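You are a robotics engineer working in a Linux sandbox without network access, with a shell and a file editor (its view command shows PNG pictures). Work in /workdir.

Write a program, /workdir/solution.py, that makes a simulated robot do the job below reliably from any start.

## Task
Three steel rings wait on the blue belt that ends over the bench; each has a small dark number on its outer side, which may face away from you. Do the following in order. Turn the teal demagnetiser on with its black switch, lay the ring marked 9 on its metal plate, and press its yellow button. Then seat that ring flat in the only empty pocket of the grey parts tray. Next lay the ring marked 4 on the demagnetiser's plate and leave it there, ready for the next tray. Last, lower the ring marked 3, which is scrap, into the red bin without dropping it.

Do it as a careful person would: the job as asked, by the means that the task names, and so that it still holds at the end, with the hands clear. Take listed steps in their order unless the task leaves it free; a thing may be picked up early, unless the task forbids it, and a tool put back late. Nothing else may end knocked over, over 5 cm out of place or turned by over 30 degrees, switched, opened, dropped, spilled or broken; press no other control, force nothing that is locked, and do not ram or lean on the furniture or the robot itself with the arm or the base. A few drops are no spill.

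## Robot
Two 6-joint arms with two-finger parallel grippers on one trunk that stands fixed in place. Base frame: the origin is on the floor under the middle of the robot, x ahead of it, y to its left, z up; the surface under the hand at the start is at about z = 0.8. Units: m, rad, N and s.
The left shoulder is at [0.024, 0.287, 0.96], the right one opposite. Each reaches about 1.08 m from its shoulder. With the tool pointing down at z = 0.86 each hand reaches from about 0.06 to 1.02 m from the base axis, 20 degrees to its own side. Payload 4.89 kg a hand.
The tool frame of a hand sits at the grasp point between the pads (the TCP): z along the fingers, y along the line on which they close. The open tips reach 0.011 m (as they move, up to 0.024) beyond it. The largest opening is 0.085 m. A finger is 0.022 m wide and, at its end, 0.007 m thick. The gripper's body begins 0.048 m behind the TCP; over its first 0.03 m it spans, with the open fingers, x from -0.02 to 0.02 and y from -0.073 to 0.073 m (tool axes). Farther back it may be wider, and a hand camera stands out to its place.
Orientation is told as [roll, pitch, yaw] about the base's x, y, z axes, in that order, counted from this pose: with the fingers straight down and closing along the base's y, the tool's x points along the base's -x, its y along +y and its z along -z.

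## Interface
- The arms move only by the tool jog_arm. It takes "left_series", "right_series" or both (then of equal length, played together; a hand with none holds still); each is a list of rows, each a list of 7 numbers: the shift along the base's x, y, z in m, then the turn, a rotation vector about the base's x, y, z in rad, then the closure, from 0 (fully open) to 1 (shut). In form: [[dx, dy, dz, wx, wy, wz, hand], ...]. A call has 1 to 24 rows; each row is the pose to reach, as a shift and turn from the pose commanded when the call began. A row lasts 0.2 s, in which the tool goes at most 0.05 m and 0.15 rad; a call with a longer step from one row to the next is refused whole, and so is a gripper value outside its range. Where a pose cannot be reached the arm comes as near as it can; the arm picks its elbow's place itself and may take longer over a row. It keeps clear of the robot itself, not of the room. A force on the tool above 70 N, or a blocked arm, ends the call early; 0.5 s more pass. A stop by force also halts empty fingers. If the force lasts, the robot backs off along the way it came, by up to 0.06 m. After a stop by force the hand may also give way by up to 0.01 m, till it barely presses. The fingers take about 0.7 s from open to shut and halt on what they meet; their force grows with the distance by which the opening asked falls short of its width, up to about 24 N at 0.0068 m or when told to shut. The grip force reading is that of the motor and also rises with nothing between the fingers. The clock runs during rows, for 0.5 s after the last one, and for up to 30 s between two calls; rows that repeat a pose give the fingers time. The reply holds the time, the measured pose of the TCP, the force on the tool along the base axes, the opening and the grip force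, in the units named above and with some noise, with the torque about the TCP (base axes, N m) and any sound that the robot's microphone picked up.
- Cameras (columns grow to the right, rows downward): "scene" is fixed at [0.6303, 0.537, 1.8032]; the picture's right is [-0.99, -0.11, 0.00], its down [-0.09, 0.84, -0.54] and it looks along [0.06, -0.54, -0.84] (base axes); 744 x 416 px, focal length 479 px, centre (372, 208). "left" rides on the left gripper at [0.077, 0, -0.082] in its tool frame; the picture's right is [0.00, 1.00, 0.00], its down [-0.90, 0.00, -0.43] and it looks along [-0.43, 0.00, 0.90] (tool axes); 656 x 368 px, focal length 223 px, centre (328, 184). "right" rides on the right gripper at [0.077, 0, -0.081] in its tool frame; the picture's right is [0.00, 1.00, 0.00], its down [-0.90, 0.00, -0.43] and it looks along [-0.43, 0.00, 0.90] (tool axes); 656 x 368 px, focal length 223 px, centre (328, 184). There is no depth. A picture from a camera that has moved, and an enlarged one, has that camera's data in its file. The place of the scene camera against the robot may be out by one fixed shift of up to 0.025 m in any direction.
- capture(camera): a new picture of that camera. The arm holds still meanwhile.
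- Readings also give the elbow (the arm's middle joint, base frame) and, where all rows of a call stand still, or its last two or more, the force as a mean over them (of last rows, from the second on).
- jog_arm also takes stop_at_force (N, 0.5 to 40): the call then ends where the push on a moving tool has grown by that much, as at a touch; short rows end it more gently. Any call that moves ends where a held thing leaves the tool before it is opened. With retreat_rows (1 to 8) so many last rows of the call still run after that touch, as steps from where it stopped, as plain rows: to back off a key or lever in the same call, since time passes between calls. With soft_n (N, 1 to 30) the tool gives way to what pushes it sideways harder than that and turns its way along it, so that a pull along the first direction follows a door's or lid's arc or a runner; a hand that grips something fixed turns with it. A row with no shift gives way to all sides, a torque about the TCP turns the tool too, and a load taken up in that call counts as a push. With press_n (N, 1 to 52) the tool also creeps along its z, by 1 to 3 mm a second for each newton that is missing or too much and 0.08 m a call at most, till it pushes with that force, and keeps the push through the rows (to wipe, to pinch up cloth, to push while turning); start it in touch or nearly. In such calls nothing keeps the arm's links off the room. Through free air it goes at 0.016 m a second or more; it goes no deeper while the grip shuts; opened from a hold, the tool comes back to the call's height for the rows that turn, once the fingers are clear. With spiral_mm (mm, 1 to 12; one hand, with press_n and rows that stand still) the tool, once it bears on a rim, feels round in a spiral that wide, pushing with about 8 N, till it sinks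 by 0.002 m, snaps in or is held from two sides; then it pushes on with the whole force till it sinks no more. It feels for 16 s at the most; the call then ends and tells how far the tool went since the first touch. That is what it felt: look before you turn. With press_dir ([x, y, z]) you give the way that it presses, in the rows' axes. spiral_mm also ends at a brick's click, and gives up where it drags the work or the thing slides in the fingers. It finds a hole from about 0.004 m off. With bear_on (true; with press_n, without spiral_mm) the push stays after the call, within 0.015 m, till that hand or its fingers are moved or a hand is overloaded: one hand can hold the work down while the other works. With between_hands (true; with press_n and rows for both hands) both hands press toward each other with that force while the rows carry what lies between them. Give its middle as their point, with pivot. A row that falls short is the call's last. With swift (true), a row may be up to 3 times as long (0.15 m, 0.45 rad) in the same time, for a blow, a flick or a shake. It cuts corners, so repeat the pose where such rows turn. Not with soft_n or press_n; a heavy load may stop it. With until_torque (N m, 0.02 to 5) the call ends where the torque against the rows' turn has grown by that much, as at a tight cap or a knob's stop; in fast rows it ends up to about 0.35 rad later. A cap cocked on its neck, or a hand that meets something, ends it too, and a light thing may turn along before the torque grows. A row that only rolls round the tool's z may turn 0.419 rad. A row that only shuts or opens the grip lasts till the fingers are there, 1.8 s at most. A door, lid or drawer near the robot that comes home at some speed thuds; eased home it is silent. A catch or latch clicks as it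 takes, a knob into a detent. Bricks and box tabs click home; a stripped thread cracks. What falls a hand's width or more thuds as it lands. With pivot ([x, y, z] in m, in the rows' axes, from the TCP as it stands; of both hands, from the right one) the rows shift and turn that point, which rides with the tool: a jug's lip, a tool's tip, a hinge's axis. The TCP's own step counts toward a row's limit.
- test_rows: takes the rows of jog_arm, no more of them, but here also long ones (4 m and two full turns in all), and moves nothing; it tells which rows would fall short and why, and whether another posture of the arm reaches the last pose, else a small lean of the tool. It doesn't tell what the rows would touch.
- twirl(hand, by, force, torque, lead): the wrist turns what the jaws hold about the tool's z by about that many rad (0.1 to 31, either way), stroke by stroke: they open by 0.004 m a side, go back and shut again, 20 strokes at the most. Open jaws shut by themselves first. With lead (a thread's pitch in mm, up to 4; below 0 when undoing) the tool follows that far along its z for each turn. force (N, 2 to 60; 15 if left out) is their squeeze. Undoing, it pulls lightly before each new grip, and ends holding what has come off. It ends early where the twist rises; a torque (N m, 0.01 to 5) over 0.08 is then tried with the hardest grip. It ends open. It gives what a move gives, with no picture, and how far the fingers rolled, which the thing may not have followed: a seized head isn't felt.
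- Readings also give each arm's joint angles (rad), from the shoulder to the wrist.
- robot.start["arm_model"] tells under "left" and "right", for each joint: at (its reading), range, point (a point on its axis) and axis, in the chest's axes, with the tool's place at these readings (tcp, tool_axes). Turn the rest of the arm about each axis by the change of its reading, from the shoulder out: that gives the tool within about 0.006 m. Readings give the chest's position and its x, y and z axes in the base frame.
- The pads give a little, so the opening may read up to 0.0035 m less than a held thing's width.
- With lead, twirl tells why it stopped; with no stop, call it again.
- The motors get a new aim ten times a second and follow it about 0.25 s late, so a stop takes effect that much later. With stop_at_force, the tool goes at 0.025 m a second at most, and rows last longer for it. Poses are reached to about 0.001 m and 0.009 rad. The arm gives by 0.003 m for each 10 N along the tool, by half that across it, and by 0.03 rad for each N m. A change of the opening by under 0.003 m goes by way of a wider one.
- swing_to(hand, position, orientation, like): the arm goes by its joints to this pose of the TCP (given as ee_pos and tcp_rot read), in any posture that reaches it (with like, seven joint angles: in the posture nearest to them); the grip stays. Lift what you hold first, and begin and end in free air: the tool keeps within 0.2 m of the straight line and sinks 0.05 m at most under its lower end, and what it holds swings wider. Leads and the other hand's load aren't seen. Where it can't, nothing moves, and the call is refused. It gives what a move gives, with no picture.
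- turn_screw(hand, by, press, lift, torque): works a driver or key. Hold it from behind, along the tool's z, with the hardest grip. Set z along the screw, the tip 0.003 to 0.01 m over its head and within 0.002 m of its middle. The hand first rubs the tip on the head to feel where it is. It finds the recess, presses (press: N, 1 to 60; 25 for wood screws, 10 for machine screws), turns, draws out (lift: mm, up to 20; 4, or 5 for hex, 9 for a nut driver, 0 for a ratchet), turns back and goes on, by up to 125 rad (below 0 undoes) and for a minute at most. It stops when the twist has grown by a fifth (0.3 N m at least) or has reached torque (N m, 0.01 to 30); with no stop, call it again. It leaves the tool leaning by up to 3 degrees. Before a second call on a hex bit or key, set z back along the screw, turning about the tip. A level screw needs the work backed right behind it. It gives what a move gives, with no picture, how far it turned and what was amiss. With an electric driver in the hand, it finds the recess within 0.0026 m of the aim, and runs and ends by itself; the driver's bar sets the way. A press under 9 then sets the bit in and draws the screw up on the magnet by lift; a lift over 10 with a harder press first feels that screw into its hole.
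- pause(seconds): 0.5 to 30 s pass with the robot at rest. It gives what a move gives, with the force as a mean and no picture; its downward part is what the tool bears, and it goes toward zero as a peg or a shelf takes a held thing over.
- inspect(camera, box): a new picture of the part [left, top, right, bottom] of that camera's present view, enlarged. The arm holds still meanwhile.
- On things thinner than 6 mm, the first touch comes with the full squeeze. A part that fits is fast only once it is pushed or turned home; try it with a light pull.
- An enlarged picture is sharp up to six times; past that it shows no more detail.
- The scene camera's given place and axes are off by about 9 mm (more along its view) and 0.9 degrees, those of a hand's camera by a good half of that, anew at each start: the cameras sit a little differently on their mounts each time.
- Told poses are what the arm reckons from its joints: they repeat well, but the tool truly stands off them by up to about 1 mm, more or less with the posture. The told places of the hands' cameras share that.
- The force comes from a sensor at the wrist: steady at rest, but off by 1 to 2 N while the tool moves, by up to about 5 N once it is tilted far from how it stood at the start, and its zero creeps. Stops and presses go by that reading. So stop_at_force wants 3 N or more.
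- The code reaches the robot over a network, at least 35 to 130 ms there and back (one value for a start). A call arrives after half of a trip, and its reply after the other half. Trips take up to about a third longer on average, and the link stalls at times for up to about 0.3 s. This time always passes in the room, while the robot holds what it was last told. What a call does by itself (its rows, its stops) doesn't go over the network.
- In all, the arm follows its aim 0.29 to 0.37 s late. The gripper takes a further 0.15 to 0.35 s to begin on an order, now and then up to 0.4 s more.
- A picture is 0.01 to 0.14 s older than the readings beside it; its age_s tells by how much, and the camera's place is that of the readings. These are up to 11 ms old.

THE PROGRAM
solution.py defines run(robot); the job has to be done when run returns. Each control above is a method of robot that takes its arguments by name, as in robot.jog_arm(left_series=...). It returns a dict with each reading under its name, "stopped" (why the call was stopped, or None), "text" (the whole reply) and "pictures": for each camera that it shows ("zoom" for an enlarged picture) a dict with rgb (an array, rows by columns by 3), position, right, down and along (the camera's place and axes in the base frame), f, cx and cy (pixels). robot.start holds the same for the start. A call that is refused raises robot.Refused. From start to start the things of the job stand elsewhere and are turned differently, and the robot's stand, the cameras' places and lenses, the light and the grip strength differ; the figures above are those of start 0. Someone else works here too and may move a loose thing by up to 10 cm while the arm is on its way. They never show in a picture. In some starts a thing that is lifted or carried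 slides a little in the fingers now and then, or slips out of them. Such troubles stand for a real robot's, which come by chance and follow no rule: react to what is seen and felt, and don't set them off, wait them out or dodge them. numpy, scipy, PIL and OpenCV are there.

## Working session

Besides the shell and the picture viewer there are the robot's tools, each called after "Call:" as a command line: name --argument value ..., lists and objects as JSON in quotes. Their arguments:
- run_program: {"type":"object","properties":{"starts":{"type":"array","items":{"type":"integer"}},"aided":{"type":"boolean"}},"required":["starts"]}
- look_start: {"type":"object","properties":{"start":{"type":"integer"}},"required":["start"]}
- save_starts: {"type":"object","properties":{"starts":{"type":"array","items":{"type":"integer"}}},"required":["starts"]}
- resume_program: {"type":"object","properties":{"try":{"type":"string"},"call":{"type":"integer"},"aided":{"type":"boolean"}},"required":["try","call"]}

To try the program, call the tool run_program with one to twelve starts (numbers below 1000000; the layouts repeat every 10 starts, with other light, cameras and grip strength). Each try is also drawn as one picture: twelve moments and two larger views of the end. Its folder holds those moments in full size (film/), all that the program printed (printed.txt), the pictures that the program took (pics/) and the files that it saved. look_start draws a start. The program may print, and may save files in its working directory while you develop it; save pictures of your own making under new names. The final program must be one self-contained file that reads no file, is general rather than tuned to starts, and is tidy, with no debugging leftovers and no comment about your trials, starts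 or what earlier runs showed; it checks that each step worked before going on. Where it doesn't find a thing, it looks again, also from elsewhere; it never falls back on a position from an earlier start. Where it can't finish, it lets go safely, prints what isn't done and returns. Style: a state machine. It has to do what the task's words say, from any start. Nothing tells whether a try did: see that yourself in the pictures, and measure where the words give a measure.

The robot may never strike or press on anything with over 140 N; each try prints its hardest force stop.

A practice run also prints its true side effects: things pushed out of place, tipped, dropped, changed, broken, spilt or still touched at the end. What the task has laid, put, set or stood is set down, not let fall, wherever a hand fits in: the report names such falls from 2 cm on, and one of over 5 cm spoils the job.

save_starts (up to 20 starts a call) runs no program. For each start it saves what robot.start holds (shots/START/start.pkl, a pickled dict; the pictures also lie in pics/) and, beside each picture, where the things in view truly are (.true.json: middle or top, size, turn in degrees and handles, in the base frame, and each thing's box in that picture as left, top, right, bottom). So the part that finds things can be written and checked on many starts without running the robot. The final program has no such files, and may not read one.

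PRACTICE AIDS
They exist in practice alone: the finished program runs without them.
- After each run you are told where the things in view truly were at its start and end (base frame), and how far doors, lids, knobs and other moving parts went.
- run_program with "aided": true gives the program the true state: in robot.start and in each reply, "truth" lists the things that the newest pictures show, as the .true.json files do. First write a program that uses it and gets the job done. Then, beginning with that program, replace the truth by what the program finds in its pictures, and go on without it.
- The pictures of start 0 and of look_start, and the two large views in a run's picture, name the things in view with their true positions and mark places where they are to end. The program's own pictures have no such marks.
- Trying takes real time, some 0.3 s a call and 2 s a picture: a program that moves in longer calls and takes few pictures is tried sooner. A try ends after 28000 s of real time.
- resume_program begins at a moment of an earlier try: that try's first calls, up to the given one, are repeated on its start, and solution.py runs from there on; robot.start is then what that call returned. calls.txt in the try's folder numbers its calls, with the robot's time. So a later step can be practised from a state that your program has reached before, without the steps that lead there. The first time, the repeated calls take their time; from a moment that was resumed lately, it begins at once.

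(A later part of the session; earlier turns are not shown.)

Call:
run_program --starts '[115730,226841,337952,448063,559174,660285,771396,882407,993518,134629,245732,356847]'

```text
start 115730: the program ran to its end; ended at 289 s after 185 calls; force stops 0; side effects: none; picture: runs/024_start115730/film.png
truly, at the start (base frame, m): demagnetiser switch middle [0.822, 0.33, 0.862], turned to 0.0 degrees (shut 0.0, open 60.0); steel ring middle [1.081, -0.205, 0.893], turned 82.0 degrees; demagnetiser plate top [0.82, 0.2, 0.85], turned -90.0 degrees; demagnetiser pulse button middle [0.768, 0.318, 0.856], slid to -0.0 (shut 0.0, open 0.004); third tray pocket top [0.559, 0.157, 0.805], turned -90.0 degrees; steel ring middle [0.745, -0.216, 0.893], turned 111.0 degrees; steel ring middle [0.581, -0.218, 0.893], turned 106.0 degrees; steel ring middle [0.559, 0.25, 0.818], turned -90.0 degrees; steel ring middle [0.652, 0.25, 0.818], turned -22.0 degrees; steel ring middle [0.559, 0.343, 0.818], turned -90.0 degrees; parts tray middle [0.605, 0.25, 0.809], turned -90.0 degrees; steel ring middle [0.652, 0.343, 0.818], turned -39.0 degrees; steel ring middle [0.652, 0.157, 0.818], turned -90.0 degrees; reject bin middle [0.323, -0.296, 0.862], turned -154.0 degrees; bench scale tare button middle [0.524, 0.465, 0.819], slid to -0.0 (shut 0.0, open 0.002); bench scale middle [0.61, 0.52, 0.809], turned -90.0 degrees
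truly, at the end (base frame, m): demagnetiser switch middle [0.822, 0.33, 0.862], turned to 60.0 degrees (shut 0.0, open 60.0); steel ring middle [0.559, 0.156, 0.818], turned 132.0 degrees; demagnetiser plate top [0.82, 0.2, 0.85], turned -90.0 degrees; demagnetiser pulse button middle [0.768, 0.318, 0.856], slid to -0.0 (shut 0.0, open 0.004); third tray pocket top [0.559, 0.157, 0.805], turned -90.0 degrees; steel ring middle [0.82, 0.201, 0.863], turned 111.0 degrees; steel ring middle [0.305, -0.303, 0.817], turned 107.0 degrees; reject bin top [0.323, -0.296, 0.804], turned -154.0 degrees; steel ring middle [0.559, 0.343, 0.818], turned -90.0 degrees; bench scale middle [0.61, 0.52, 0.809], turned -90.0 degrees; steel ring middle [0.652, 0.343, 0.818], turned -39.0 degrees; height gauge lever middle [0.648, -0.693, 0.938], turned to -0.0 degrees (shut 0.0, open 60.0); reject bin middle [0.323, -0.296, 0.862], turned -154.0 degrees; steel ring middle [0.559, 0.25, 0.818], turned -90.0 degrees; parts tray middle [0.605, 0.25, 0.809], turned -90.0 degrees; steel ring middle [0.652, 0.25, 0.818], turned -22.0 degrees
truly, parts that move: demagnetiser switch turns from 0 (shut) to 60 (open) degrees: 0 at the start, 0 to 60 on the way, 60 at the end; demagnetiser pulse button slides from 0 (shut) to 4 (open) mm: -0 at the start, -0 to 3.4 on the way, -0 at the end; bench scale tare button slides from 0 (shut) to 2 (open) mm: -0 at the start, -0 to -0 on the way, -0 at the end; height gauge lever turns from 0 (shut) to 60 (open) degrees: -0 at the start, -0 to -0 on the way, -0 at the end; spray bottle trigger turns from 0 (shut) to 20 (open) degrees: -0 at the start, -0 to -0 on the way, -0 at the end; ramp roller turns from 0 (shut) to 360 (open) degrees: 0 at the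 start, 0 to 0 on the way, 0 at the end; ramp roller turns from 0 (shut) to 360 (open) degrees: 0 at the start, 0 to 0 on the way, 0 at the end; ramp roller turns from 0 (shut) to 360 (open) degrees: 0 at the start, 0 to 0 on the way, 0 at the end
Done: switch the demagnetiser on.
Done: lay ring 9 on the plate.
Done: press the yellow button.
Done: seat ring 9 in the tray.
Done: lay ring 4 on the plate.
Done: lower ring 3 into the bin.
The job is done.

start 226841: the program ran to its end; ended at 283 s after 187 calls; force stops 0; side effects: none; picture: runs/024_start226841/film.png
truly, at the start (base frame, m): demagnetiser switch middle [0.822, 0.23, 0.862], turned to 0.0 degrees (shut 0.0, open 60.0); steel ring middle [0.872, -0.29, 0.893], turned -146.0 degrees; demagnetiser plate top [0.82, 0.1, 0.85], turned -90.0 degrees; demagnetiser pulse button middle [0.768, 0.218, 0.856], slid to -0.0 (shut 0.0, open 0.004); third tray pocket top [0.559, 0.057, 0.805], turned -90.0 degrees; steel ring middle [0.752, -0.339, 0.893], turned 88.0 degrees; steel ring middle [0.649, -0.325, 0.893], turned -169.0 degrees; reject bin top [0.333, -0.416, 0.804], turned -158.0 degrees; reject bin middle [0.333, -0.416, 0.862], turned -158.0 degrees; steel ring middle [0.559, 0.15, 0.818], turned -90.0 degrees; steel ring middle [0.559, 0.243, 0.818], turned -90.0 degrees; parts tray middle [0.605, 0.15, 0.809], turned -90.0 degrees; steel ring middle [0.652, 0.15, 0.818], turned -22.0 degrees; bench scale tare button middle [0.524, 0.365, 0.819], slid to -0.0 (shut 0.0, open 0.002)
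truly, at the end (base frame, m): demagnetiser switch middle [0.822, 0.23, 0.862], turned to 60.0 degrees (shut 0.0, open 60.0); steel ring middle [0.559, 0.057, 0.818], turned -147.0 degrees; demagnetiser plate top [0.82, 0.1, 0.85], turned -90.0 degrees; demagnetiser pulse button middle [0.768, 0.218, 0.856], slid to -0.0 (shut 0.0, open 0.004); third tray pocket top [0.559, 0.057, 0.805], turned -90.0 degrees; steel ring middle [0.821, 0.102, 0.863], turned 89.0 degrees; steel ring middle [0.315, -0.423, 0.817], turned -167.0 degrees; reject bin top [0.333, -0.416, 0.804], turned -158.0 degrees; reject bin middle [0.333, -0.416, 0.862], turned -158.0 degrees; bench scale middle [0.61, 0.42, 0.809], turned -90.0 degrees; steel ring middle [0.558, 0.243, 0.818], turned -90.0 degrees; steel ring middle [0.651, 0.243, 0.818], turned -39.0 degrees; steel ring middle [0.559, 0.15, 0.818], turned -90.0 degrees
truly, parts that move: demagnetiser switch turns from 0 (shut) to 60 (open) degrees: 0 at the start, 0 to 60 on the way, 60 at the end; demagnetiser pulse button slides from 0 (shut) to 4 (open) mm: -0 at the start, -0 to 3.6 on the way, -0 at the end; bench scale tare button slides from 0 (shut) to 2 (open) mm: -0 at the start, -0 to -0 on the way, -0 at the end; ramp roller turns from 0 (shut) to 360 (open) degrees: 0 at the start, 0 to 0 on the way, 0 at the end; ramp roller turns from 0 (shut) to 360 (open) degrees: 0 at the start, 0 to 0 on the way, 0 at the end; ramp roller turns from 0 (shut) to 360 (open) degrees: 0 at the start, 0 to 0 on the way, 0 at the end; ramp roller turns from 0 (shut) to 360 (open) degrees: 0 at the start, 0 to 0 on the way, 0 at the end; ramp roller turns from 0 (shut) to 360 (open) degrees: 0 at the start, 0 to 0 on the way, 0 at the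 end
Done: switch the demagnetiser on.
Done: lay ring 9 on the plate.
Done: press the yellow button.
Done: seat ring 9 in the tray.
Done: lay ring 4 on the plate.
Done: lower ring 3 into the bin.
The job is done.

start 337952: the program ran to its end; ended at 302 s after 190 calls; force stops 0; side effects: none; picture: runs/024_start337952/film.png
truly, at the start (base frame, m): demagnetiser switch middle [0.772, 0.28, 0.862], turned to 0.0 degrees (shut 0.0, open 60.0); steel ring middle [1.107, -0.283, 0.893], turned 177.0 degrees; demagnetiser plate top [0.77, 0.15, 0.85], turned -90.0 degrees; demagnetiser pulse button middle [0.718, 0.268, 0.856], slid to -0.0 (shut 0.0, open 0.004); third tray pocket top [0.509, 0.107, 0.805], turned -90.0 degrees; steel ring middle [0.679, -0.269, 0.893], turned -86.0 degrees; steel ring middle [0.504, -0.257, 0.893], turned -167.0 degrees; reject bin top [0.314, -0.358, 0.804], turned 170.0 degrees; steel ring middle [0.509, 0.2, 0.818], turned -90.0 degrees; steel ring middle [0.602, 0.2, 0.818], turned -22.0 degrees; steel ring middle [0.602, 0.107, 0.818], turned -90.0 degrees; parts tray middle [0.555, 0.2, 0.809], turned -90.0 degrees; steel ring middle [0.509, 0.293, 0.818], turned -90.0 degrees; steel ring middle [0.602, 0.293, 0.818], turned -39.0 degrees; bench scale tare button middle [0.474, 0.415, 0.819], slid to -0.0 (shut 0.0, open 0.002)
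truly, at the end (base frame, m): demagnetiser switch middle [0.772, 0.28, 0.862], turned to 60.0 degrees (shut 0.0, open 60.0); steel ring middle [0.509, 0.108, 0.818], turned -113.0 degrees; demagnetiser plate top [0.77, 0.15, 0.85], turned -90.0 degrees; demagnetiser pulse button middle [0.718, 0.268, 0.856], slid to -0.0 (shut 0.0, open 0.004); third tray pocket top [0.509, 0.107, 0.805], turned -90.0 degrees; steel ring middle [0.771, 0.151, 0.863], turned -87.0 degrees; steel ring middle [0.298, -0.355, 0.817], turned -167.0 degrees; bench scale tare button middle [0.474, 0.415, 0.819], slid to -0.0 (shut 0.0, open 0.002); bench scale middle [0.56, 0.47, 0.809], turned -90.0 degrees; steel ring middle [0.509, 0.293, 0.818], turned -90.0 degrees; reject bin middle [0.314, -0.358, 0.862], turned 170.0 degrees; steel ring middle [0.602, 0.293, 0.818], turned -39.0 degrees; height gauge lever middle [0.598, -0.743, 0.938], turned to -0.0 degrees (shut 0.0, open 60.0); steel ring middle [0.509, 0.2, 0.818], turned -90.0 degrees; steel ring middle [0.602, 0.2, 0.818], turned -22.0 degrees; parts tray middle [0.555, 0.2, 0.809], turned -90.0 degrees
truly, parts that move: demagnetiser switch turns from 0 (shut) to 60 (open) degrees: 0 at the start, 0 to 60 on the way, 60 at the end; demagnetiser pulse button slides from 0 (shut) to 4 (open) mm: -0 at the start, -0 to 3.6 on the way, -0 at the end; bench scale tare button slides from 0 (shut) to 2 (open) mm: -0 at the start, -0 to -0 on the way, -0 at the end; height gauge lever turns from 0 (shut) to 60 (open) degrees: -0 at the start, -0 to -0 on the way, -0 at the end; spray bottle trigger turns from 0 (shut) to 20 (open) degrees: -0 at the start, -0 to -0 on the way, -0 at the end; ramp roller turns from 0 (shut) to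 360 (open) degrees: 0 at the start, 0 to 0 on the way, 0 at the end; ramp roller turns from 0 (shut) to 360 (open) degrees: 0 at the start, 0 to 0 on the way, 0 at the end; ramp roller turns from 0 (shut) to 360 (open) degrees: 0 at the start, 0 to 0 on the way, 0 at the end
Done: switch the demagnetiser on.
Done: lay ring 9 on the plate.
Done: press the yellow button.
Done: seat ring 9 in the tray.
Done: lay ring 4 on the plate.
Done: lower ring 3 into the bin.
The job is done.

start 448063: the program ran to its end; ended at 290 s after 181 calls; force stops 0; side effects: none; picture: runs/024_start448063/film.png
truly, at the start (base frame, m): demagnetiser switch middle [0.822, 0.23, 0.862], turned to 0.0 degrees (shut 0.0, open 60.0); steel ring middle [0.862, -0.298, 0.893], turned -127.0 degrees; demagnetiser plate top [0.82, 0.1, 0.85], turned -90.0 degrees; demagnetiser pulse button middle [0.768, 0.218, 0.856], slid to -0.0 (shut 0.0, open 0.004); third tray pocket top [0.559, 0.057, 0.805], turned -90.0 degrees; steel ring middle [0.73, -0.294, 0.893], turned 31.0 degrees; steel ring middle [0.57, -0.285, 0.893], turned 101.0 degrees; reject bin top [0.331, -0.288, 0.804], turned 165.0 degrees; steel ring middle [0.559, 0.243, 0.818], turned -90.0 degrees; steel ring middle [0.559, 0.15, 0.818], turned -90.0 degrees; bench scale tare button middle [0.524, 0.365, 0.819], slid to -0.0 (shut 0.0, open 0.002); steel ring middle [0.652, 0.243, 0.818], turned -39.0 degrees; reject bin middle [0.331, -0.288, 0.862], turned 165.0 degrees; parts tray middle [0.605, 0.15, 0.809], turned -90.0 degrees; steel ring middle [0.652, 0.15, 0.818], turned -22.0 degrees
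truly, at the end (base frame, m): demagnetiser switch middle [0.822, 0.23, 0.862], turned to 60.0 degrees (shut 0.0, open 60.0); steel ring middle [0.558, 0.058, 0.818], turned -128.0 degrees; demagnetiser plate top [0.82, 0.1, 0.85], turned -90.0 degrees; demagnetiser pulse button middle [0.768, 0.218, 0.856], slid to -0.0 (shut 0.0, open 0.004); third tray pocket top [0.559, 0.057, 0.805], turned -90.0 degrees; steel ring middle [0.821, 0.1, 0.863], turned 31.0 degrees; steel ring middle [0.312, -0.282, 0.817], turned 105.0 degrees; reject bin top [0.331, -0.288, 0.804], turned 165.0 degrees; bench scale tare button middle [0.524, 0.365, 0.819], slid to -0.0 (shut 0.0, open 0.002); bench scale middle [0.61, 0.42, 0.809], turned -90.0 degrees; reject bin middle [0.331, -0.288, 0.862], turned 165.0 degrees; steel ring middle [0.559, 0.243, 0.818], turned -90.0 degrees; steel ring middle [0.652, 0.243, 0.818], turned -39.0 degrees; steel ring middle [0.559, 0.15, 0.818], turned -90.0 degrees
truly, parts that move: demagnetiser switch turns from 0 (shut) to 60 (open) degrees: 0 at the start, 0 to 60 on the way, 60 at the end; demagnetiser pulse button slides from 0 (shut) to 4 (open) mm: -0 at the start, -0 to 3.4 on the way, -0 at the end; bench scale tare button slides from 0 (shut) to 2 (open) mm: -0 at the start, -0 to -0 on the way, -0 at the end; ramp roller turns from 0 (shut) to 360 (open) degrees: 0 at the start, 0 to 0 on the way, 0 at the end; ramp roller turns from 0 (shut) to 360 (open) degrees: 0 at the start, 0 to 0 on the way, 0 at the end; ramp roller turns from 0 (shut) to 360 (open) degrees: 0 at the start, 0 to 0 on the way, 0 at the end; ramp roller turns from 0 (shut) to 360 (open) degrees: 0 at the start, 0 to 0 on the way, 0 at the end; ramp roller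 turns from 0 (shut) to 360 (open) degrees: 0 at the start, 0 to 0 on the way, 0 at the end
Done: switch the demagnetiser on.
Done: lay ring 9 on the plate.
Done: press the yellow button.
Done: seat ring 9 in the tray.
Done: lay ring 4 on the plate.
Done: lower ring 3 into the bin.
The job is done.

start 559174: the program ran to its end; ended at 296 s after 189 calls; force stops 0; side effects: none; picture: runs/024_start559174/film.png
truly, at the start (base frame, m): demagnetiser switch middle [0.822, 0.23, 0.862], turned to 0.0 degrees (shut 0.0, open 60.0); steel ring middle [1.05, -0.312, 0.893], turned 53.0 degrees; demagnetiser plate top [0.82, 0.1, 0.85], turned -90.0 degrees; demagnetiser pulse button middle [0.768, 0.218, 0.856], slid to -0.0 (shut 0.0, open 0.004); third tray pocket top [0.559, 0.057, 0.805], turned -90.0 degrees; steel ring middle [0.78, -0.314, 0.893], turned -98.0 degrees; steel ring middle [0.561, -0.291, 0.893], turned -56.0 degrees; reject bin top [0.336, -0.42, 0.804], turned -134.0 degrees; reject bin middle [0.336, -0.42, 0.862], turned -134.0 degrees; steel ring middle [0.559, 0.15, 0.818], turned -90.0 degrees; steel ring middle [0.559, 0.243, 0.818], turned -90.0 degrees; parts tray middle [0.605, 0.15, 0.809], turned -90.0 degrees; steel ring middle [0.652, 0.15, 0.818], turned -22.0 degrees; steel ring middle [0.652, 0.057, 0.818], turned -90.0 degrees
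truly, at the end (base frame, m): demagnetiser switch middle [0.822, 0.23, 0.862], turned to 60.0 degrees (shut 0.0, open 60.0); steel ring middle [0.559, 0.057, 0.818], turned 73.0 degrees; demagnetiser plate top [0.82, 0.1, 0.85], turned -90.0 degrees; demagnetiser pulse button middle [0.768, 0.218, 0.856], slid to -0.0 (shut 0.0, open 0.004); third tray pocket top [0.559, 0.057, 0.805], turned -90.0 degrees; steel ring middle [0.821, 0.1, 0.863], turned -98.0 degrees; steel ring middle [0.323, -0.433, 0.817], turned -159.0 degrees; reject bin top [0.336, -0.42, 0.804], turned -134.0 degrees; reject bin middle [0.336, -0.42, 0.862], turned -134.0 degrees; bench scale middle [0.61, 0.42, 0.809], turned -90.0 degrees; steel ring middle [0.559, 0.243, 0.818], turned -90.0 degrees; steel ring middle [0.652, 0.243, 0.818], turned -39.0 degrees; steel ring middle [0.559, 0.15, 0.818], turned -90.0 degrees
truly, parts that move: demagnetiser switch turns from 0 (shut) to 60 (open) degrees: 0 at the start, 0 to 60 on the way, 60 at the end; demagnetiser pulse button slides from 0 (shut) to 4 (open) mm: -0 at the start, -0 to 3.5 on the way, -0 at the end; bench scale tare button slides from 0 (shut) to 2 (open) mm: -0 at the start, -0 to -0 on the way, -0 at the end; ramp roller turns from 0 (shut) to 360 (open) degrees: 0 at the start, 0 to 0 on the way, 0 at the end; ramp roller turns from 0 (shut) to 360 (open) degrees: 0 at the start, 0 to 0 on the way, 0 at the end; ramp roller turns from 0 (shut) to 360 (open) degrees: 0 at the start, 0 to 0 on the way, 0 at the end; ramp roller turns from 0 (shut) to 360 (open) degrees: 0 at the start, 0 to 0 on the way, 0 at the end; ramp roller turns from 0 (shut) to 360 (open) degrees: 0 at the start, 0 to 0 on the way, 0 at the end
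Done: switch the demagnetiser on.
Done: lay ring 9 on the plate.
Done: press the yellow button.
Done: seat ring 9 in the tray.
Done: lay ring 4 on the plate.
Done: lower ring 3 into the bin.
The job is done.

start 660285: the program ran to its end; ended at 303 s after 193 calls; force stops 0; side effects: none; picture: runs/024_start660285/film.png
truly, at the start (base frame, m): demagnetiser switch middle [0.872, 0.23, 0.862], turned to 0.0 degrees (shut 0.0, open 60.0); steel ring middle [0.973, -0.292, 0.893], turned 124.0 degrees; demagnetiser plate top [0.87, 0.1, 0.85], turned -90.0 degrees; demagnetiser pulse button middle [0.818, 0.218, 0.856], slid to -0.0 (shut 0.0, open 0.004); third tray pocket top [0.609, 0.057, 0.805], turned -90.0 degrees; steel ring middle [0.81, -0.289, 0.893], turned 99.0 degrees; steel ring middle [0.617, -0.308, 0.893], turned 31.0 degrees; reject bin top [0.378, -0.469, 0.804], turned 46.0 degrees; steel ring middle [0.609, 0.15, 0.818], turned -90.0 degrees; steel ring middle [0.609, 0.243, 0.818], turned -90.0 degrees; parts tray middle [0.655, 0.15, 0.809], turned -90.0 degrees; steel ring middle [0.702, 0.15, 0.818], turned -22.0 degrees; bench scale tare button middle [0.574, 0.365, 0.819], slid to -0.0 (shut 0.0, open 0.002); steel ring middle [0.702, 0.243, 0.818], turned -39.0 degrees; steel ring middle [0.702, 0.057, 0.818], turned -90.0 degrees; reject bin middle [0.378, -0.469, 0.862], turned 46.0 degrees
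truly, at the end (base frame, m): demagnetiser switch middle [0.872, 0.23, 0.862], turned to 60.0 degrees (shut 0.0, open 60.0); steel ring middle [0.609, 0.057, 0.818], turned 124.0 degrees; demagnetiser plate top [0.87, 0.1, 0.85], turned -90.0 degrees; demagnetiser pulse button middle [0.818, 0.218, 0.856], slid to -0.0 (shut 0.0, open 0.004); third tray pocket top [0.609, 0.057, 0.805], turned -90.0 degrees; steel ring middle [0.87, 0.1, 0.863], turned 99.0 degrees; steel ring middle [0.364, -0.482, 0.817], turned 38.0 degrees; reject bin top [0.378, -0.469, 0.804], turned 46.0 degrees; reject bin middle [0.378, -0.469, 0.862], turned 46.0 degrees; bench scale tare button middle [0.574, 0.365, 0.819], slid to -0.0 (shut 0.0, open 0.002); bench scale middle [0.66, 0.42, 0.809], turned -90.0 degrees; steel ring middle [0.609, 0.243, 0.818], turned -90.0 degrees; steel ring middle [0.702, 0.243, 0.818], turned -39.0 degrees; steel ring middle [0.609, 0.15, 0.818], turned -90.0 degrees
truly, parts that move: demagnetiser switch turns from 0 (shut) to 60 (open) degrees: 0 at the start, 0 to 60 on the way, 60 at the end; demagnetiser pulse button slides from 0 (shut) to 4 (open) mm: -0 at the start, -0 to 3.4 on the way, -0 at the end; bench scale tare button slides from 0 (shut) to 2 (open) mm: -0 at the start, -0 to -0 on the way, -0 at the end; ramp roller turns from 0 (shut) to 360 (open) degrees: 0 at the start, 0 to 0 on the way, 0 at the end; ramp roller turns from 0 (shut) to 360 (open) degrees: 0 at the start, 0 to 0 on the way, 0 at the end; ramp roller turns from 0 (shut) to 360 (open) degrees: 0 at the start, 0 to 0 on the way, 0 at the end; ramp roller turns from 0 (shut) to 360 (open) degrees: 0 at the start, 0 to 0 on the way, 0 at the end; ramp roller turns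 from 0 (shut) to 360 (open) degrees: 0 at the start, 0 to 0 on the way, 0 at the end
Done: switch the demagnetiser on.
Done: lay ring 9 on the plate.
Done: press the yellow button.
Done: seat ring 9 in the tray.
Done: lay ring 4 on the plate.
Done: lower ring 3 into the bin.
The job is done.

start 771396: the program ran to its end; ended at 302 s after 197 calls; force stops 0; side effects: none; picture: runs/024_start771396/film.png
truly, at the start (base frame, m): demagnetiser switch middle [0.822, 0.28, 0.862], turned to 0.0 degrees (shut 0.0, open 60.0); steel ring middle [1.032, -0.273, 0.893], turned -2.0 degrees; demagnetiser plate top [0.82, 0.15, 0.85], turned -90.0 degrees; demagnetiser pulse button middle [0.768, 0.268, 0.856], slid to -0.0 (shut 0.0, open 0.004); third tray pocket top [0.559, 0.107, 0.805], turned -90.0 degrees; steel ring middle [0.793, -0.256, 0.893], turned 120.0 degrees; steel ring middle [0.576, -0.253, 0.893], turned 77.0 degrees; reject bin top [0.331, -0.436, 0.804], turned 82.0 degrees; steel ring middle [0.559, 0.293, 0.818], turned -90.0 degrees; steel ring middle [0.559, 0.2, 0.818], turned -90.0 degrees; steel ring middle [0.652, 0.293, 0.818], turned -39.0 degrees; steel ring middle [0.652, 0.2, 0.818], turned -22.0 degrees; parts tray middle [0.605, 0.2, 0.809], turned -90.0 degrees; bench scale tare button middle [0.524, 0.415, 0.819], slid to -0.0 (shut 0.0, open 0.002); steel ring middle [0.652, 0.107, 0.818], turned -90.0 degrees; bench scale middle [0.61, 0.47, 0.809], turned -90.0 degrees
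truly, at the end (base frame, m): demagnetiser switch middle [0.822, 0.28, 0.862], turned to 60.0 degrees (shut 0.0, open 60.0); steel ring middle [0.559, 0.108, 0.818], turned 3.0 degrees; demagnetiser plate top [0.82, 0.15, 0.85], turned -90.0 degrees; demagnetiser pulse button middle [0.768, 0.268, 0.856], slid to -0.0 (shut 0.0, open 0.004); third tray pocket top [0.559, 0.107, 0.805], turned -90.0 degrees; steel ring middle [0.82, 0.15, 0.863], turned 121.0 degrees; steel ring middle [0.329, -0.454, 0.817], turned 99.0 degrees; reject bin top [0.331, -0.436, 0.804], turned 82.0 degrees; reject bin middle [0.331, -0.436, 0.862], turned 82.0 degrees; bench scale middle [0.61, 0.47, 0.809], turned -90.0 degrees; steel ring middle [0.559, 0.293, 0.818], turned -90.0 degrees; steel ring middle [0.652, 0.293, 0.818], turned -39.0 degrees; steel ring middle [0.559, 0.2, 0.818], turned -90.0 degrees; height gauge lever middle [0.648, -0.743, 0.938], turned to -0.0 degrees (shut 0.0, open 60.0); parts tray middle [0.605, 0.2, 0.809], turned -90.0 degrees; steel ring middle [0.652, 0.2, 0.818], turned -22.0 degrees
truly, parts that move: demagnetiser switch turns from 0 (shut) to 60 (open) degrees: 0 at the start, 0 to 60 on the way, 60 at the end; demagnetiser pulse button slides from 0 (shut) to 4 (open) mm: -0 at the start, -0 to 3.5 on the way, -0 at the end; bench scale tare button slides from 0 (shut) to 2 (open) mm: -0 at the start, -0 to -0 on the way, -0 at the end; spray bottle trigger turns from 0 (shut) to 20 (open) degrees: -0 at the start, -0 to -0 on the way, -0 at the end; height gauge lever turns from 0 (shut) to 60 (open) degrees: -0 at the start, -0 to -0 on the way, -0 at the end; ramp roller turns from 0 (shut) to 360 (open) degrees: 0 at the start, 0 to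 0 on the way, 0 at the end; ramp roller turns from 0 (shut) to 360 (open) degrees: 0 at the start, 0 to 0 on the way, 0 at the end; ramp roller turns from 0 (shut) to 360 (open) degrees: 0 at the start, 0 to 0 on the way, 0 at the end
Done: switch the demagnetiser on.
Done: lay ring 9 on the plate.
Done: press the yellow button.
seat_first_ring: ring 9 is not where it was
Done: seat ring 9 in the tray.
Done: lay ring 4 on the plate.
Done: lower ring 3 into the bin.
The job is done.

start 882407: the program ran to its end; ended at 312 s after 200 calls; force stops 0; side effects: none; picture: runs/024_start882407/film.png
truly, at the start (base frame, m): demagnetiser switch middle [0.822, 0.23, 0.862], turned to 0.0 degrees (shut 0.0, open 60.0); steel ring middle [0.896, -0.308, 0.893], turned -160.0 degrees; demagnetiser plate top [0.82, 0.1, 0.85], turned -90.0 degrees; demagnetiser pulse button middle [0.768, 0.218, 0.856], slid to -0.0 (shut 0.0, open 0.004); third tray pocket top [0.559, 0.057, 0.805], turned -90.0 degrees; steel ring middle [0.693, -0.319, 0.893], turned 118.0 degrees; steel ring middle [0.569, -0.331, 0.893], turned 5.0 degrees; reject bin top [0.329, -0.126, 0.804], turned 65.0 degrees; steel ring middle [0.559, 0.15, 0.818], turned -90.0 degrees; steel ring middle [0.559, 0.243, 0.818], turned -90.0 degrees; steel ring middle [0.652, 0.15, 0.818], turned -22.0 degrees; parts tray middle [0.605, 0.15, 0.809], turned -90.0 degrees; steel ring middle [0.652, 0.243, 0.818], turned -39.0 degrees; steel ring middle [0.652, 0.057, 0.818], turned -90.0 degrees; reject bin middle [0.329, -0.126, 0.862], turned 65.0 degrees; bench scale tare button middle [0.524, 0.365, 0.819], slid to -0.0 (shut 0.0, open 0.002)
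truly, at the end (base frame, m): demagnetiser switch middle [0.822, 0.23, 0.862], turned to 60.0 degrees (shut 0.0, open 60.0); steel ring middle [0.559, 0.057, 0.818], turned -160.0 degrees; demagnetiser plate top [0.82, 0.1, 0.85], turned -90.0 degrees; demagnetiser pulse button middle [0.768, 0.218, 0.856], slid to -0.0 (shut 0.0, open 0.004); third tray pocket top [0.559, 0.057, 0.805], turned -90.0 degrees; steel ring middle [0.819, 0.099, 0.863], turned 118.0 degrees; steel ring middle [0.321, -0.144, 0.817], turned 24.0 degrees; reject bin top [0.329, -0.126, 0.804], turned 65.0 degrees; bench scale tare button middle [0.524, 0.365, 0.819], slid to -0.0 (shut 0.0, open 0.002); bench scale middle [0.61, 0.42, 0.809], turned -90.0 degrees; steel ring middle [0.558, 0.243, 0.818], turned -90.0 degrees; steel ring middle [0.651, 0.243, 0.818], turned -39.0 degrees; steel ring middle [0.559, 0.15, 0.818], turned -90.0 degrees
truly, parts that move: demagnetiser switch turns from 0 (shut) to 60 (open) degrees: 0 at the start, 0 to 60 on the way, 60 at the end; demagnetiser pulse button slides from 0 (shut) to 4 (open) mm: -0 at the start, -0 to 3.4 on the way, -0 at the end; bench scale tare button slides from 0 (shut) to 2 (open) mm: -0 at the start, -0 to -0 on the way, -0 at the end; ramp roller turns from 0 (shut) to 360 (open) degrees: 0 at the start, 0 to 0 on the way, 0 at the end; ramp roller turns from 0 (shut) to 360 (open) degrees: 0 at the start, 0 to 0 on the way, 0 at the end; ramp roller turns from 0 (shut) to 360 (open) degrees: 0 at the start, 0 to 0 on the way, 0 at the end; ramp roller turns from 0 (shut) to 360 (open) degrees: 0 at the start, 0 to 0 on the way, 0 at the end; ramp roller turns from 0 (shut) to 360 (open) degrees: 0 at the start, 0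 to 0 on the way, 0 at the end
Done: switch the demagnetiser on.
lay_first_ring: ring 9 is not where it was
Done: lay ring 9 on the plate.
Done: press the yellow button.
Done: seat ring 9 in the tray.
Done: lay ring 4 on the plate.
Done: lower ring 3 into the bin.
The job is done.

start 993518: the program ran to its end; ended at 312 s after 199 calls; force stops 0; side effects: none; picture: runs/024_start993518/film.png
truly, at the start (base frame, m): demagnetiser switch middle [0.822, 0.23, 0.862], turned to 0.0 degrees (shut 0.0, open 60.0); steel ring middle [0.957, -0.334, 0.893], turned -5.0 degrees; demagnetiser plate top [0.82, 0.1, 0.85], turned -90.0 degrees; demagnetiser pulse button middle [0.768, 0.218, 0.856], slid to -0.0 (shut 0.0, open 0.004); third tray pocket top [0.559, 0.057, 0.805], turned -90.0 degrees; steel ring middle [0.723, -0.3, 0.893], turned 9.0 degrees; steel ring middle [0.607, -0.31, 0.893], turned -20.0 degrees; reject bin top [0.35, -0.224, 0.804], turned -52.0 degrees; reject bin middle [0.35, -0.224, 0.862], turned -52.0 degrees; steel ring middle [0.559, 0.243, 0.818], turned -90.0 degrees; steel ring middle [0.559, 0.15, 0.818], turned -90.0 degrees; bench scale tare button middle [0.524, 0.365, 0.819], slid to -0.0 (shut 0.0, open 0.002); steel ring middle [0.652, 0.243, 0.818], turned -39.0 degrees; steel ring middle [0.652, 0.15, 0.818], turned -22.0 degrees; parts tray middle [0.605, 0.15, 0.809], turned -90.0 degrees
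truly, at the end (base frame, m): demagnetiser switch middle [0.822, 0.23, 0.862], turned to 60.0 degrees (shut 0.0, open 60.0); steel ring middle [0.559, 0.058, 0.818], turned -5.0 degrees; demagnetiser plate top [0.82, 0.1, 0.85], turned -90.0 degrees; demagnetiser pulse button middle [0.768, 0.218, 0.856], slid to -0.0 (shut 0.0, open 0.004); third tray pocket top [0.559, 0.057, 0.805], turned -90.0 degrees; steel ring middle [0.82, 0.1, 0.863], turned 9.0 degrees; steel ring middle [0.339, -0.209, 0.817], turned -22.0 degrees; reject bin top [0.35, -0.224, 0.804], turned -52.0 degrees; bench scale tare button middle [0.524, 0.365, 0.819], slid to -0.0 (shut 0.0, open 0.002); bench scale middle [0.61, 0.42, 0.809], turned -90.0 degrees; steel ring middle [0.559, 0.243, 0.818], turned -90.0 degrees; reject bin middle [0.35, -0.224, 0.862], turned -52.0 degrees; steel ring middle [0.652, 0.243, 0.818], turned -39.0 degrees; steel ring middle [0.559, 0.15, 0.818], turned -90.0 degrees
truly, parts that move: demagnetiser switch turns from 0 (shut) to 60 (open) degrees: 0 at the start, 0 to 60 on the way, 60 at the end; demagnetiser pulse button slides from 0 (shut) to 4 (open) mm: -0 at the start, -0 to 3.4 on the way, -0 at the end; bench scale tare button slides from 0 (shut) to 2 (open) mm: -0 at the start, -0 to -0 on the way, -0 at the end; ramp roller turns from 0 (shut) to 360 (open) degrees: 0 at the start, 0 to 0 on the way, 0 at the end; ramp roller turns from 0 (shut) to 360 (open) degrees: 0 at the start, 0 to 0 on the way, 0 at the end; ramp roller turns from 0 (shut) to 360 (open) degrees: 0 at the start, 0 to 0 on the way, 0 at the end; ramp roller turns from 0 (shut) to 360 (open) degrees: 0 at the start, 0 to 0 on the way, 0 at the end; ramp roller turns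 from 0 (shut) to 360 (open) degrees: 0 at the start, 0 to 0 on the way, 0 at the end
Done: switch the demagnetiser on.
Done: lay ring 9 on the plate.
Done: press the yellow button.
Done: seat ring 9 in the tray.
Done: lay ring 4 on the plate.
Done: lower ring 3 into the bin.
The job is done.

start 134629: the program ran to its end; ended at 305 s after 290 calls; force stops 0; side effects: none; picture: runs/024_start134629/film.png
truly, at the start (base frame, m): demagnetiser switch middle [0.872, 0.28, 0.862], turned to 0.0 degrees (shut 0.0, open 60.0); steel ring middle [0.882, -0.241, 0.893], turned 104.0 degrees; demagnetiser plate top [0.87, 0.15, 0.85], turned -90.0 degrees; demagnetiser pulse button middle [0.818, 0.268, 0.856], slid to -0.0 (shut 0.0, open 0.004); third tray pocket top [0.609, 0.107, 0.805], turned -90.0 degrees; steel ring middle [0.745, -0.26, 0.893], turned -65.0 degrees; steel ring middle [0.657, -0.26, 0.893], turned -20.0 degrees; reject bin top [0.438, -0.181, 0.804], turned -19.0 degrees; reject bin middle [0.438, -0.181, 0.862], turned -19.0 degrees; bench scale tare button middle [0.574, 0.415, 0.819], slid to -0.0 (shut 0.0, open 0.002)
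truly, at the end (base frame, m): demagnetiser switch middle [0.872, 0.28, 0.862], turned to 0.0 degrees (shut 0.0, open 60.0); steel ring middle [0.882, -0.241, 0.893], turned 104.0 degrees; demagnetiser plate top [0.87, 0.15, 0.85], turned -90.0 degrees; demagnetiser pulse button middle [0.818, 0.268, 0.856], slid to -0.0 (shut 0.0, open 0.004); third tray pocket top [0.609, 0.107, 0.805], turned -90.0 degrees; steel ring middle [0.745, -0.26, 0.893], turned -65.0 degrees; steel ring middle [0.657, -0.26, 0.893], turned -20.0 degrees; reject bin top [0.438, -0.181, 0.804], turned -19.0 degrees; bench scale tare button middle [0.574, 0.415, 0.819], slid to -0.0 (shut 0.0, open 0.002); steel ring middle [0.609, 0.293, 0.818], turned -90.0 degrees; bench scale middle [0.66, 0.47, 0.809], turned -90.0 degrees; reject bin middle [0.438, -0.181, 0.862], turned -19.0 degrees; steel ring middle [0.702, 0.293, 0.818], turned -39.0 degrees; steel ring middle [0.609, 0.2, 0.818], turned -90.0 degrees; height gauge lever middle [0.698, -0.743, 0.938], turned to -0.0 degrees (shut 0.0, open 60.0); parts tray middle [0.655, 0.2, 0.809], turned -90.0 degrees
truly, parts that move: demagnetiser switch turns from 0 (shut) to 60 (open) degrees: 0 at the start, 0 to 0 on the way, 0 at the end; demagnetiser pulse button slides from 0 (shut) to 4 (open) mm: -0 at the start, -0 to -0 on the way, -0 at the end; bench scale tare button slides from 0 (shut) to 2 (open) mm: -0 at the start, -0 to -0 on the way, -0 at the end; height gauge lever turns from 0 (shut) to 60 (open) degrees: -0 at the start, -0 to -0 on the way, -0 at the end; gauge block drawer slides from 0 (shut) to 360 (open) mm: 0 at the start, 0 to 0 on the way, 0 at the end
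find_equipment: no tray with one empty pocket was found
find_equipment: no tray with one empty pocket was found
find_equipment: no tray with one empty pocket was found
find_equipment: no tray with one empty pocket was found
find_equipment: no tray with one empty pocket was found
find_equipment: no tray with one empty pocket was found
find_equipment: no tray with one empty pocket was found
find_equipment: no tray with one empty pocket was found
Not done: switch the demagnetiser on; lay ring 9 on the plate; press the yellow button; seat ring 9 in the tray; lay ring 4 on the plate; lower ring 3 into the bin

start 245732: the program ran to its end; ended at 287 s after 183 calls; force stops 0; side effects: none; picture: runs/024_start245732/film.png
truly, at the start (base frame, m): demagnetiser switch middle [0.772, 0.28, 0.862], turned to 0.0 degrees (shut 0.0, open 60.0); steel ring middle [1.107, -0.283, 0.893], turned 177.0 degrees; demagnetiser plate top [0.77, 0.15, 0.85], turned -90.0 degrees; demagnetiser pulse button middle [0.718, 0.268, 0.856], slid to -0.0 (shut 0.0, open 0.004); third tray pocket top [0.509, 0.107, 0.805], turned -90.0 degrees; steel ring middle [0.679, -0.269, 0.893], turned -86.0 degrees; steel ring middle [0.504, -0.257, 0.893], turned -167.0 degrees; reject bin top [0.314, -0.358, 0.804], turned 170.0 degrees; steel ring middle [0.509, 0.2, 0.818], turned -90.0 degrees; reject bin middle [0.314, -0.358, 0.862], turned 170.0 degrees; steel ring middle [0.602, 0.107, 0.818], turned -90.0 degrees; parts tray middle [0.555, 0.2, 0.809], turned -90.0 degrees; steel ring middle [0.602, 0.2, 0.818], turned -22.0 degrees; steel ring middle [0.509, 0.293, 0.818], turned -90.0 degrees; steel ring middle [0.602, 0.293, 0.818], turned -39.0 degrees
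truly, at the end (base frame, m): demagnetiser switch middle [0.772, 0.28, 0.862], turned to 60.0 degrees (shut 0.0, open 60.0); steel ring middle [0.508, 0.106, 0.818], turned -114.0 degrees; demagnetiser plate top [0.77, 0.15, 0.85], turned -90.0 degrees; demagnetiser pulse button middle [0.718, 0.268, 0.856], slid to -0.0 (shut 0.0, open 0.004); third tray pocket top [0.509, 0.107, 0.805], turned -90.0 degrees; steel ring middle [0.77, 0.151, 0.863], turned -86.0 degrees; steel ring middle [0.298, -0.355, 0.817], turned -167.0 degrees; bench scale tare button middle [0.474, 0.415, 0.819], slid to -0.0 (shut 0.0, open 0.002); bench scale middle [0.56, 0.47, 0.809], turned -90.0 degrees; steel ring middle [0.509, 0.293, 0.818], turned -90.0 degrees; reject bin middle [0.314, -0.358, 0.862], turned 170.0 degrees; steel ring middle [0.602, 0.293, 0.818], turned -39.0 degrees; height gauge lever middle [0.598, -0.743, 0.938], turned to -0.0 degrees (shut 0.0, open 60.0); steel ring middle [0.509, 0.2, 0.818], turned -90.0 degrees; steel ring middle [0.602, 0.2, 0.818], turned -22.0 degrees; parts tray middle [0.555, 0.2, 0.809], turned -90.0 degrees
truly, parts that move: demagnetiser switch turns from 0 (shut) to 60 (open) degrees: 0 at the start, 0 to 60 on the way, 60 at the end; demagnetiser pulse button slides from 0 (shut) to 4 (open) mm: -0 at the start, -0 to 3.4 on the way, -0 at the end; height gauge lever turns from 0 (shut) to 60 (open) degrees: -0 at the start, -0 to -0 on the way, -0 at the end; bench scale tare button slides from 0 (shut) to 2 (open) mm: -0 at the start, -0 to -0 on the way, -0 at the end; ramp roller turns from 0 (shut) to 360 (open) degrees: 0 at the start, 0 to 0 on the way, 0 at the end; ramp roller turns from 0 (shut) to 360 (open) degrees: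 0 at the start, 0 to 0 on the way, 0 at the end; ramp roller turns from 0 (shut) to 360 (open) degrees: 0 at the start, 0 to 0 on the way, 0 at the end; ramp roller turns from 0 (shut) to 360 (open) degrees: 0 at the start, 0 to 0 on the way, 0 at the end
Done: switch the demagnetiser on.
Done: lay ring 9 on the plate.
Done: press the yellow button.
Done: seat ring 9 in the tray.
Done: lay ring 4 on the plate.
Done: lower ring 3 into the bin.
The job is done.

start 356847: the program ran to its end; ended at 307 s after 203 calls; force stops 0; side effects: none; picture: runs/024_start356847/film.png
truly, at the start (base frame, m): demagnetiser switch middle [0.822, 0.23, 0.862], turned to 0.0 degrees (shut 0.0, open 60.0); steel ring middle [0.896, -0.308, 0.893], turned -161.0 degrees; demagnetiser plate top [0.82, 0.1, 0.85], turned -90.0 degrees; demagnetiser pulse button middle [0.768, 0.218, 0.856], slid to -0.0 (shut 0.0, open 0.004); third tray pocket top [0.559, 0.057, 0.805], turned -90.0 degrees; steel ring middle [0.693, -0.319, 0.893], turned 118.0 degrees; steel ring middle [0.569, -0.331, 0.893], turned 5.0 degrees; reject bin top [0.329, -0.126, 0.804], turned 65.0 degrees; reject bin middle [0.329, -0.126, 0.862], turned 65.0 degrees; steel ring middle [0.559, 0.15, 0.818], turned -90.0 degrees; steel ring middle [0.559, 0.243, 0.818], turned -90.0 degrees
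truly, at the end (base frame, m): demagnetiser switch middle [0.822, 0.23, 0.862], turned to 60.0 degrees (shut 0.0, open 60.0); steel ring middle [0.559, 0.057, 0.818], turned -162.0 degrees; demagnetiser plate top [0.82, 0.1, 0.85], turned -90.0 degrees; demagnetiser pulse button middle [0.768, 0.218, 0.856], slid to -0.0 (shut 0.0, open 0.004); third tray pocket top [0.559, 0.057, 0.805], turned -90.0 degrees; steel ring middle [0.82, 0.101, 0.863], turned 118.0 degrees; steel ring middle [0.32, -0.143, 0.817], turned 25.0 degrees; reject bin top [0.329, -0.126, 0.804], turned 65.0 degrees; bench scale tare button middle [0.524, 0.365, 0.819], slid to -0.0 (shut 0.0, open 0.002); bench scale middle [0.61, 0.42, 0.809], turned -90.0 degrees; steel ring middle [0.559, 0.243, 0.818], turned -90.0 degrees; steel ring middle [0.652, 0.243, 0.818], turned -39.0 degrees; steel ring middle [0.559, 0.15, 0.818], turned -90.0 degrees; spray bottle trigger middle [0.883, 0.595, 1.025], turned to -0.0 degrees (shut 0.0, open 20.0)
truly, parts that move: demagnetiser switch turns from 0 (shut) to 60 (open) degrees: 0 at the start, 0 to 60 on the way, 60 at the end; demagnetiser pulse button slides from 0 (shut) to 4 (open) mm: -0 at the start, -0 to 3.5 on the way, -0 at the end; bench scale tare button slides from 0 (shut) to 2 (open) mm: -0 at the start, -0 to -0 on the way, -0 at the end; spray bottle trigger turns from 0 (shut) to 20 (open) degrees: -0 at the start, -0 to -0 on the way, -0 at the end; ramp roller turns from 0 (shut) to 360 (open) degrees: 0 at the start, 0 to 0 on the way, 0 at the end; ramp roller turns from 0 (shut) to 360 (open) degrees: 0 at the start, 0 to 0 on the way, 0 at the end; ramp roller turns from 0 (shut) to 360 (open) degrees: 0 at the start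, 0 to 0 on the way, 0 at the end; ramp roller turns from 0 (shut) to 360 (open) degrees: 0 at the start, 0 to 0 on the way, 0 at the end
Done: switch the demagnetiser on.
Done: lay ring 9 on the plate.
Done: press the yellow button.
seat_first_ring: ring 9 is not where it was
Done: seat ring 9 in the tray.
Done: lay ring 4 on the plate.
Done: lower ring 3 into the bin.
The job is done.
```

```bash
cd /workdir && cat an33.out; ls runs/024_start134629/pics | grep png | head -40; head -50 runs/024_start134629/calls.txt | cut -c1-200
```

```text
('belt', 'blur') 45 lost 0 err mm [0.   3.32 3.96]
('belt', 'cold') 45 lost 0 err mm [0.   1.71 3.57]
('belt', 'grain') 45 lost 0 err mm [0.   0.05 3.57]
('belt', 'green') 45 lost 0 err mm [0.   0.   3.57]
('belt', 'magenta') 45 lost 0 err mm [0.   0.   3.57]
('belt', 'warm') 45 lost 0 err mm [0.   0.02 3.48]
('bin', 'blur') 20 lost 0 err mm [0.45 0.91 1.06]
('bin', 'cold') 20 lost 0 err mm [ 0.19  1.14 50.51]
('bin', 'grain') 20 lost 0 err mm [0.38 0.95 1.89]
('bin', 'green') 20 lost 0 err mm [0.14 0.35 0.89]
('bin', 'magenta') 20 lost 0 err mm [0.1  0.36 0.89]
('bin', 'warm') 20 lost 0 err mm [0.12 1.19 3.93]
('button', 'blur') 18 lost 0 err mm [0.13 0.61 0.99]
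('button', 'cold') 18 lost 1 err mm [0.22 0.84 1.01]
('button', 'grain') 18 lost 0 err mm [0.15 0.32 0.9 ]
('button', 'green') 18 lost 0 err mm [0.25 0.84 0.99]
('button', 'magenta') 18 lost 0 err mm [0.03 0.76 1.19]
('button', 'warm') 18 lost 1 err mm [0.04 0.39 0.64]
('case', 'blur') 18 lost 0 err mm [0.55 1.35 1.72]
('case', 'cold') 18 lost 0 err mm [0.62 1.24 1.66]
('case', 'grain') 18 lost 0 err mm [0.58 0.86 1.  ]
('case', 'green') 18 lost 0 err mm [0.6  1.24 1.66]
('case', 'magenta') 18 lost 0 err mm [0.53 0.95 1.02]
('case', 'warm') 18 lost 1 err mm [0.5  0.98 1.09]
('digit', 'blur') 47 lost 5 err mm [0. 0. 0.]
('digit', 'cold') 47 lost 0 err mm [0. 0. 0.]
('digit', 'grain') 47 lost 1 err mm [0. 0. 0.]
('digit', 'green') 47 lost 0 err mm [0. 0. 0.]
('digit', 'magenta') 47 lost 0 err mm [0. 0. 0.]
('digit', 'warm') 47 lost 0 err mm [0. 0. 0.]
('display', 'blur') 17 lost 0 err mm [0.36 0.43 0.47]
('display', 'cold') 17 lost 0 err mm [0.35 0.42 0.47]
('display', 'grain') 17 lost 0 err mm [0.35 0.42 0.46]
('display', 'green') 17 lost 0 err mm [0.35 0.42 0.47]
('display', 'magenta') 17 lost 0 err mm [0.35 0.42 0.47]
('display', 'warm') 17 lost 0 err mm [0.35 0.42 0.47]
('scene red', 'blur') 20 lost 0 err mm [1.29 1.7  3.45]
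('scene red', 'cold') 20 lost 0 err mm [0.   0.92 1.35]
('scene red', 'grain') 20 lost 0 err mm [0.88 1.43 3.55]
('scene red', 'green') 20 lost 0 err mm [0.   0.03 3.56]
('scene red', 'magenta') 20 lost 0 err mm [0.   0.3  0.43]
('scene red', 'warm') 20 lost 0 err mm [ 0.    1.56 34.02]
('scene teal', 'blur') 20 lost 0 err mm [0. 2. 2.]
('scene teal', 'cold') 20 lost 0 err mm [0.   2.   2.83]
('scene teal', 'grain') 20 lost 0 err mm [0.   2.05 4.  ]
('scene teal', 'green') 20 lost 0 err mm [0. 2. 2.]
('scene teal', 'magenta') 20 lost 0 err mm [0. 0. 0.]
('scene teal', 'warm') 20 lost 2 err mm [0.   2.   2.01]
('switch', 'blur') 36 lost 0 err mm [0.01 0.47 0.58]
('switch', 'cold') 36 lost 2 err mm [0.   0.   0.01]
('switch', 'grain') 36 lost 0 err mm [0.   0.01 0.51]
('switch', 'green') 36 lost 0 err mm [0.   0.   0.51]
('switch', 'magenta') 36 lost 0 err mm [0.   0.   0.01]
('switch', 'warm') 36 lost 4 err mm [0.   0.   0.01]
000_left.png
000_right.png
000_scene.png
003_left.png
004_zoom.png
007_left.png
008_zoom.png
010_left.png
011_zoom.png
014_left.png
015_zoom.png
017_left.png
018_zoom.png
021_left.png
022_zoom.png
024_left.png
025_zoom.png
028_left.png
029_zoom.png
031_left.png
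032_zoom.png
035_left.png
036_zoom.png
038_left.png
039_zoom.png
042_left.png
043_zoom.png
045_left.png
046_zoom.png
049_left.png
050_zoom.png
052_left.png
053_zoom.png
056_left.png
057_zoom.png
059_left.png
060_zoom.png
063_left.png
064_zoom.png
066_left.png
1 2.1 s jog_arm
2 4.1 s jog_arm
3 4.2 s capture
4 4.3 s inspect
5 8.0 s jog_arm
6 8.1 s capture
7 8.2 s inspect
8 12.0 s jog_arm
9 12.1 s capture
10 12.1 s inspect
11 14.9 s jog_arm
12 15.0 s capture
13 15.1 s inspect
14 17.5 s jog_arm
15 17.6 s capture
16 17.6 s inspect
17 20.4 s jog_arm
18 20.5 s capture
19 20.6 s inspect
20 22.8 s jog_arm
21 22.9 s capture
22 22.9 s inspect
23 26.7 s jog_arm
24 26.8 s capture
25 26.9 s inspect
26 30.6 s jog_arm
27 30.7 s capture
28 30.8 s inspect
29 33.6 s jog_arm
30 33.6 s capture
31 33.7 s inspect
32 36.1 s jog_arm
33 36.2 s capture
34 36.3 s inspect
35 39.0 s jog_arm
36 39.1 s capture
37 39.2 s inspect
38 41.4 s jog_arm
39 41.4 s capture
40 41.5 s inspect
41 45.3 s jog_arm
42 45.4 s capture
43 45.5 s inspect
44 49.3 s jog_arm
45 49.3 s capture
46 49.4 s inspect
47 52.4 s jog_arm
48 52.4 s capture
49 52.5 s inspect
50 54.9 s jog_arm
```

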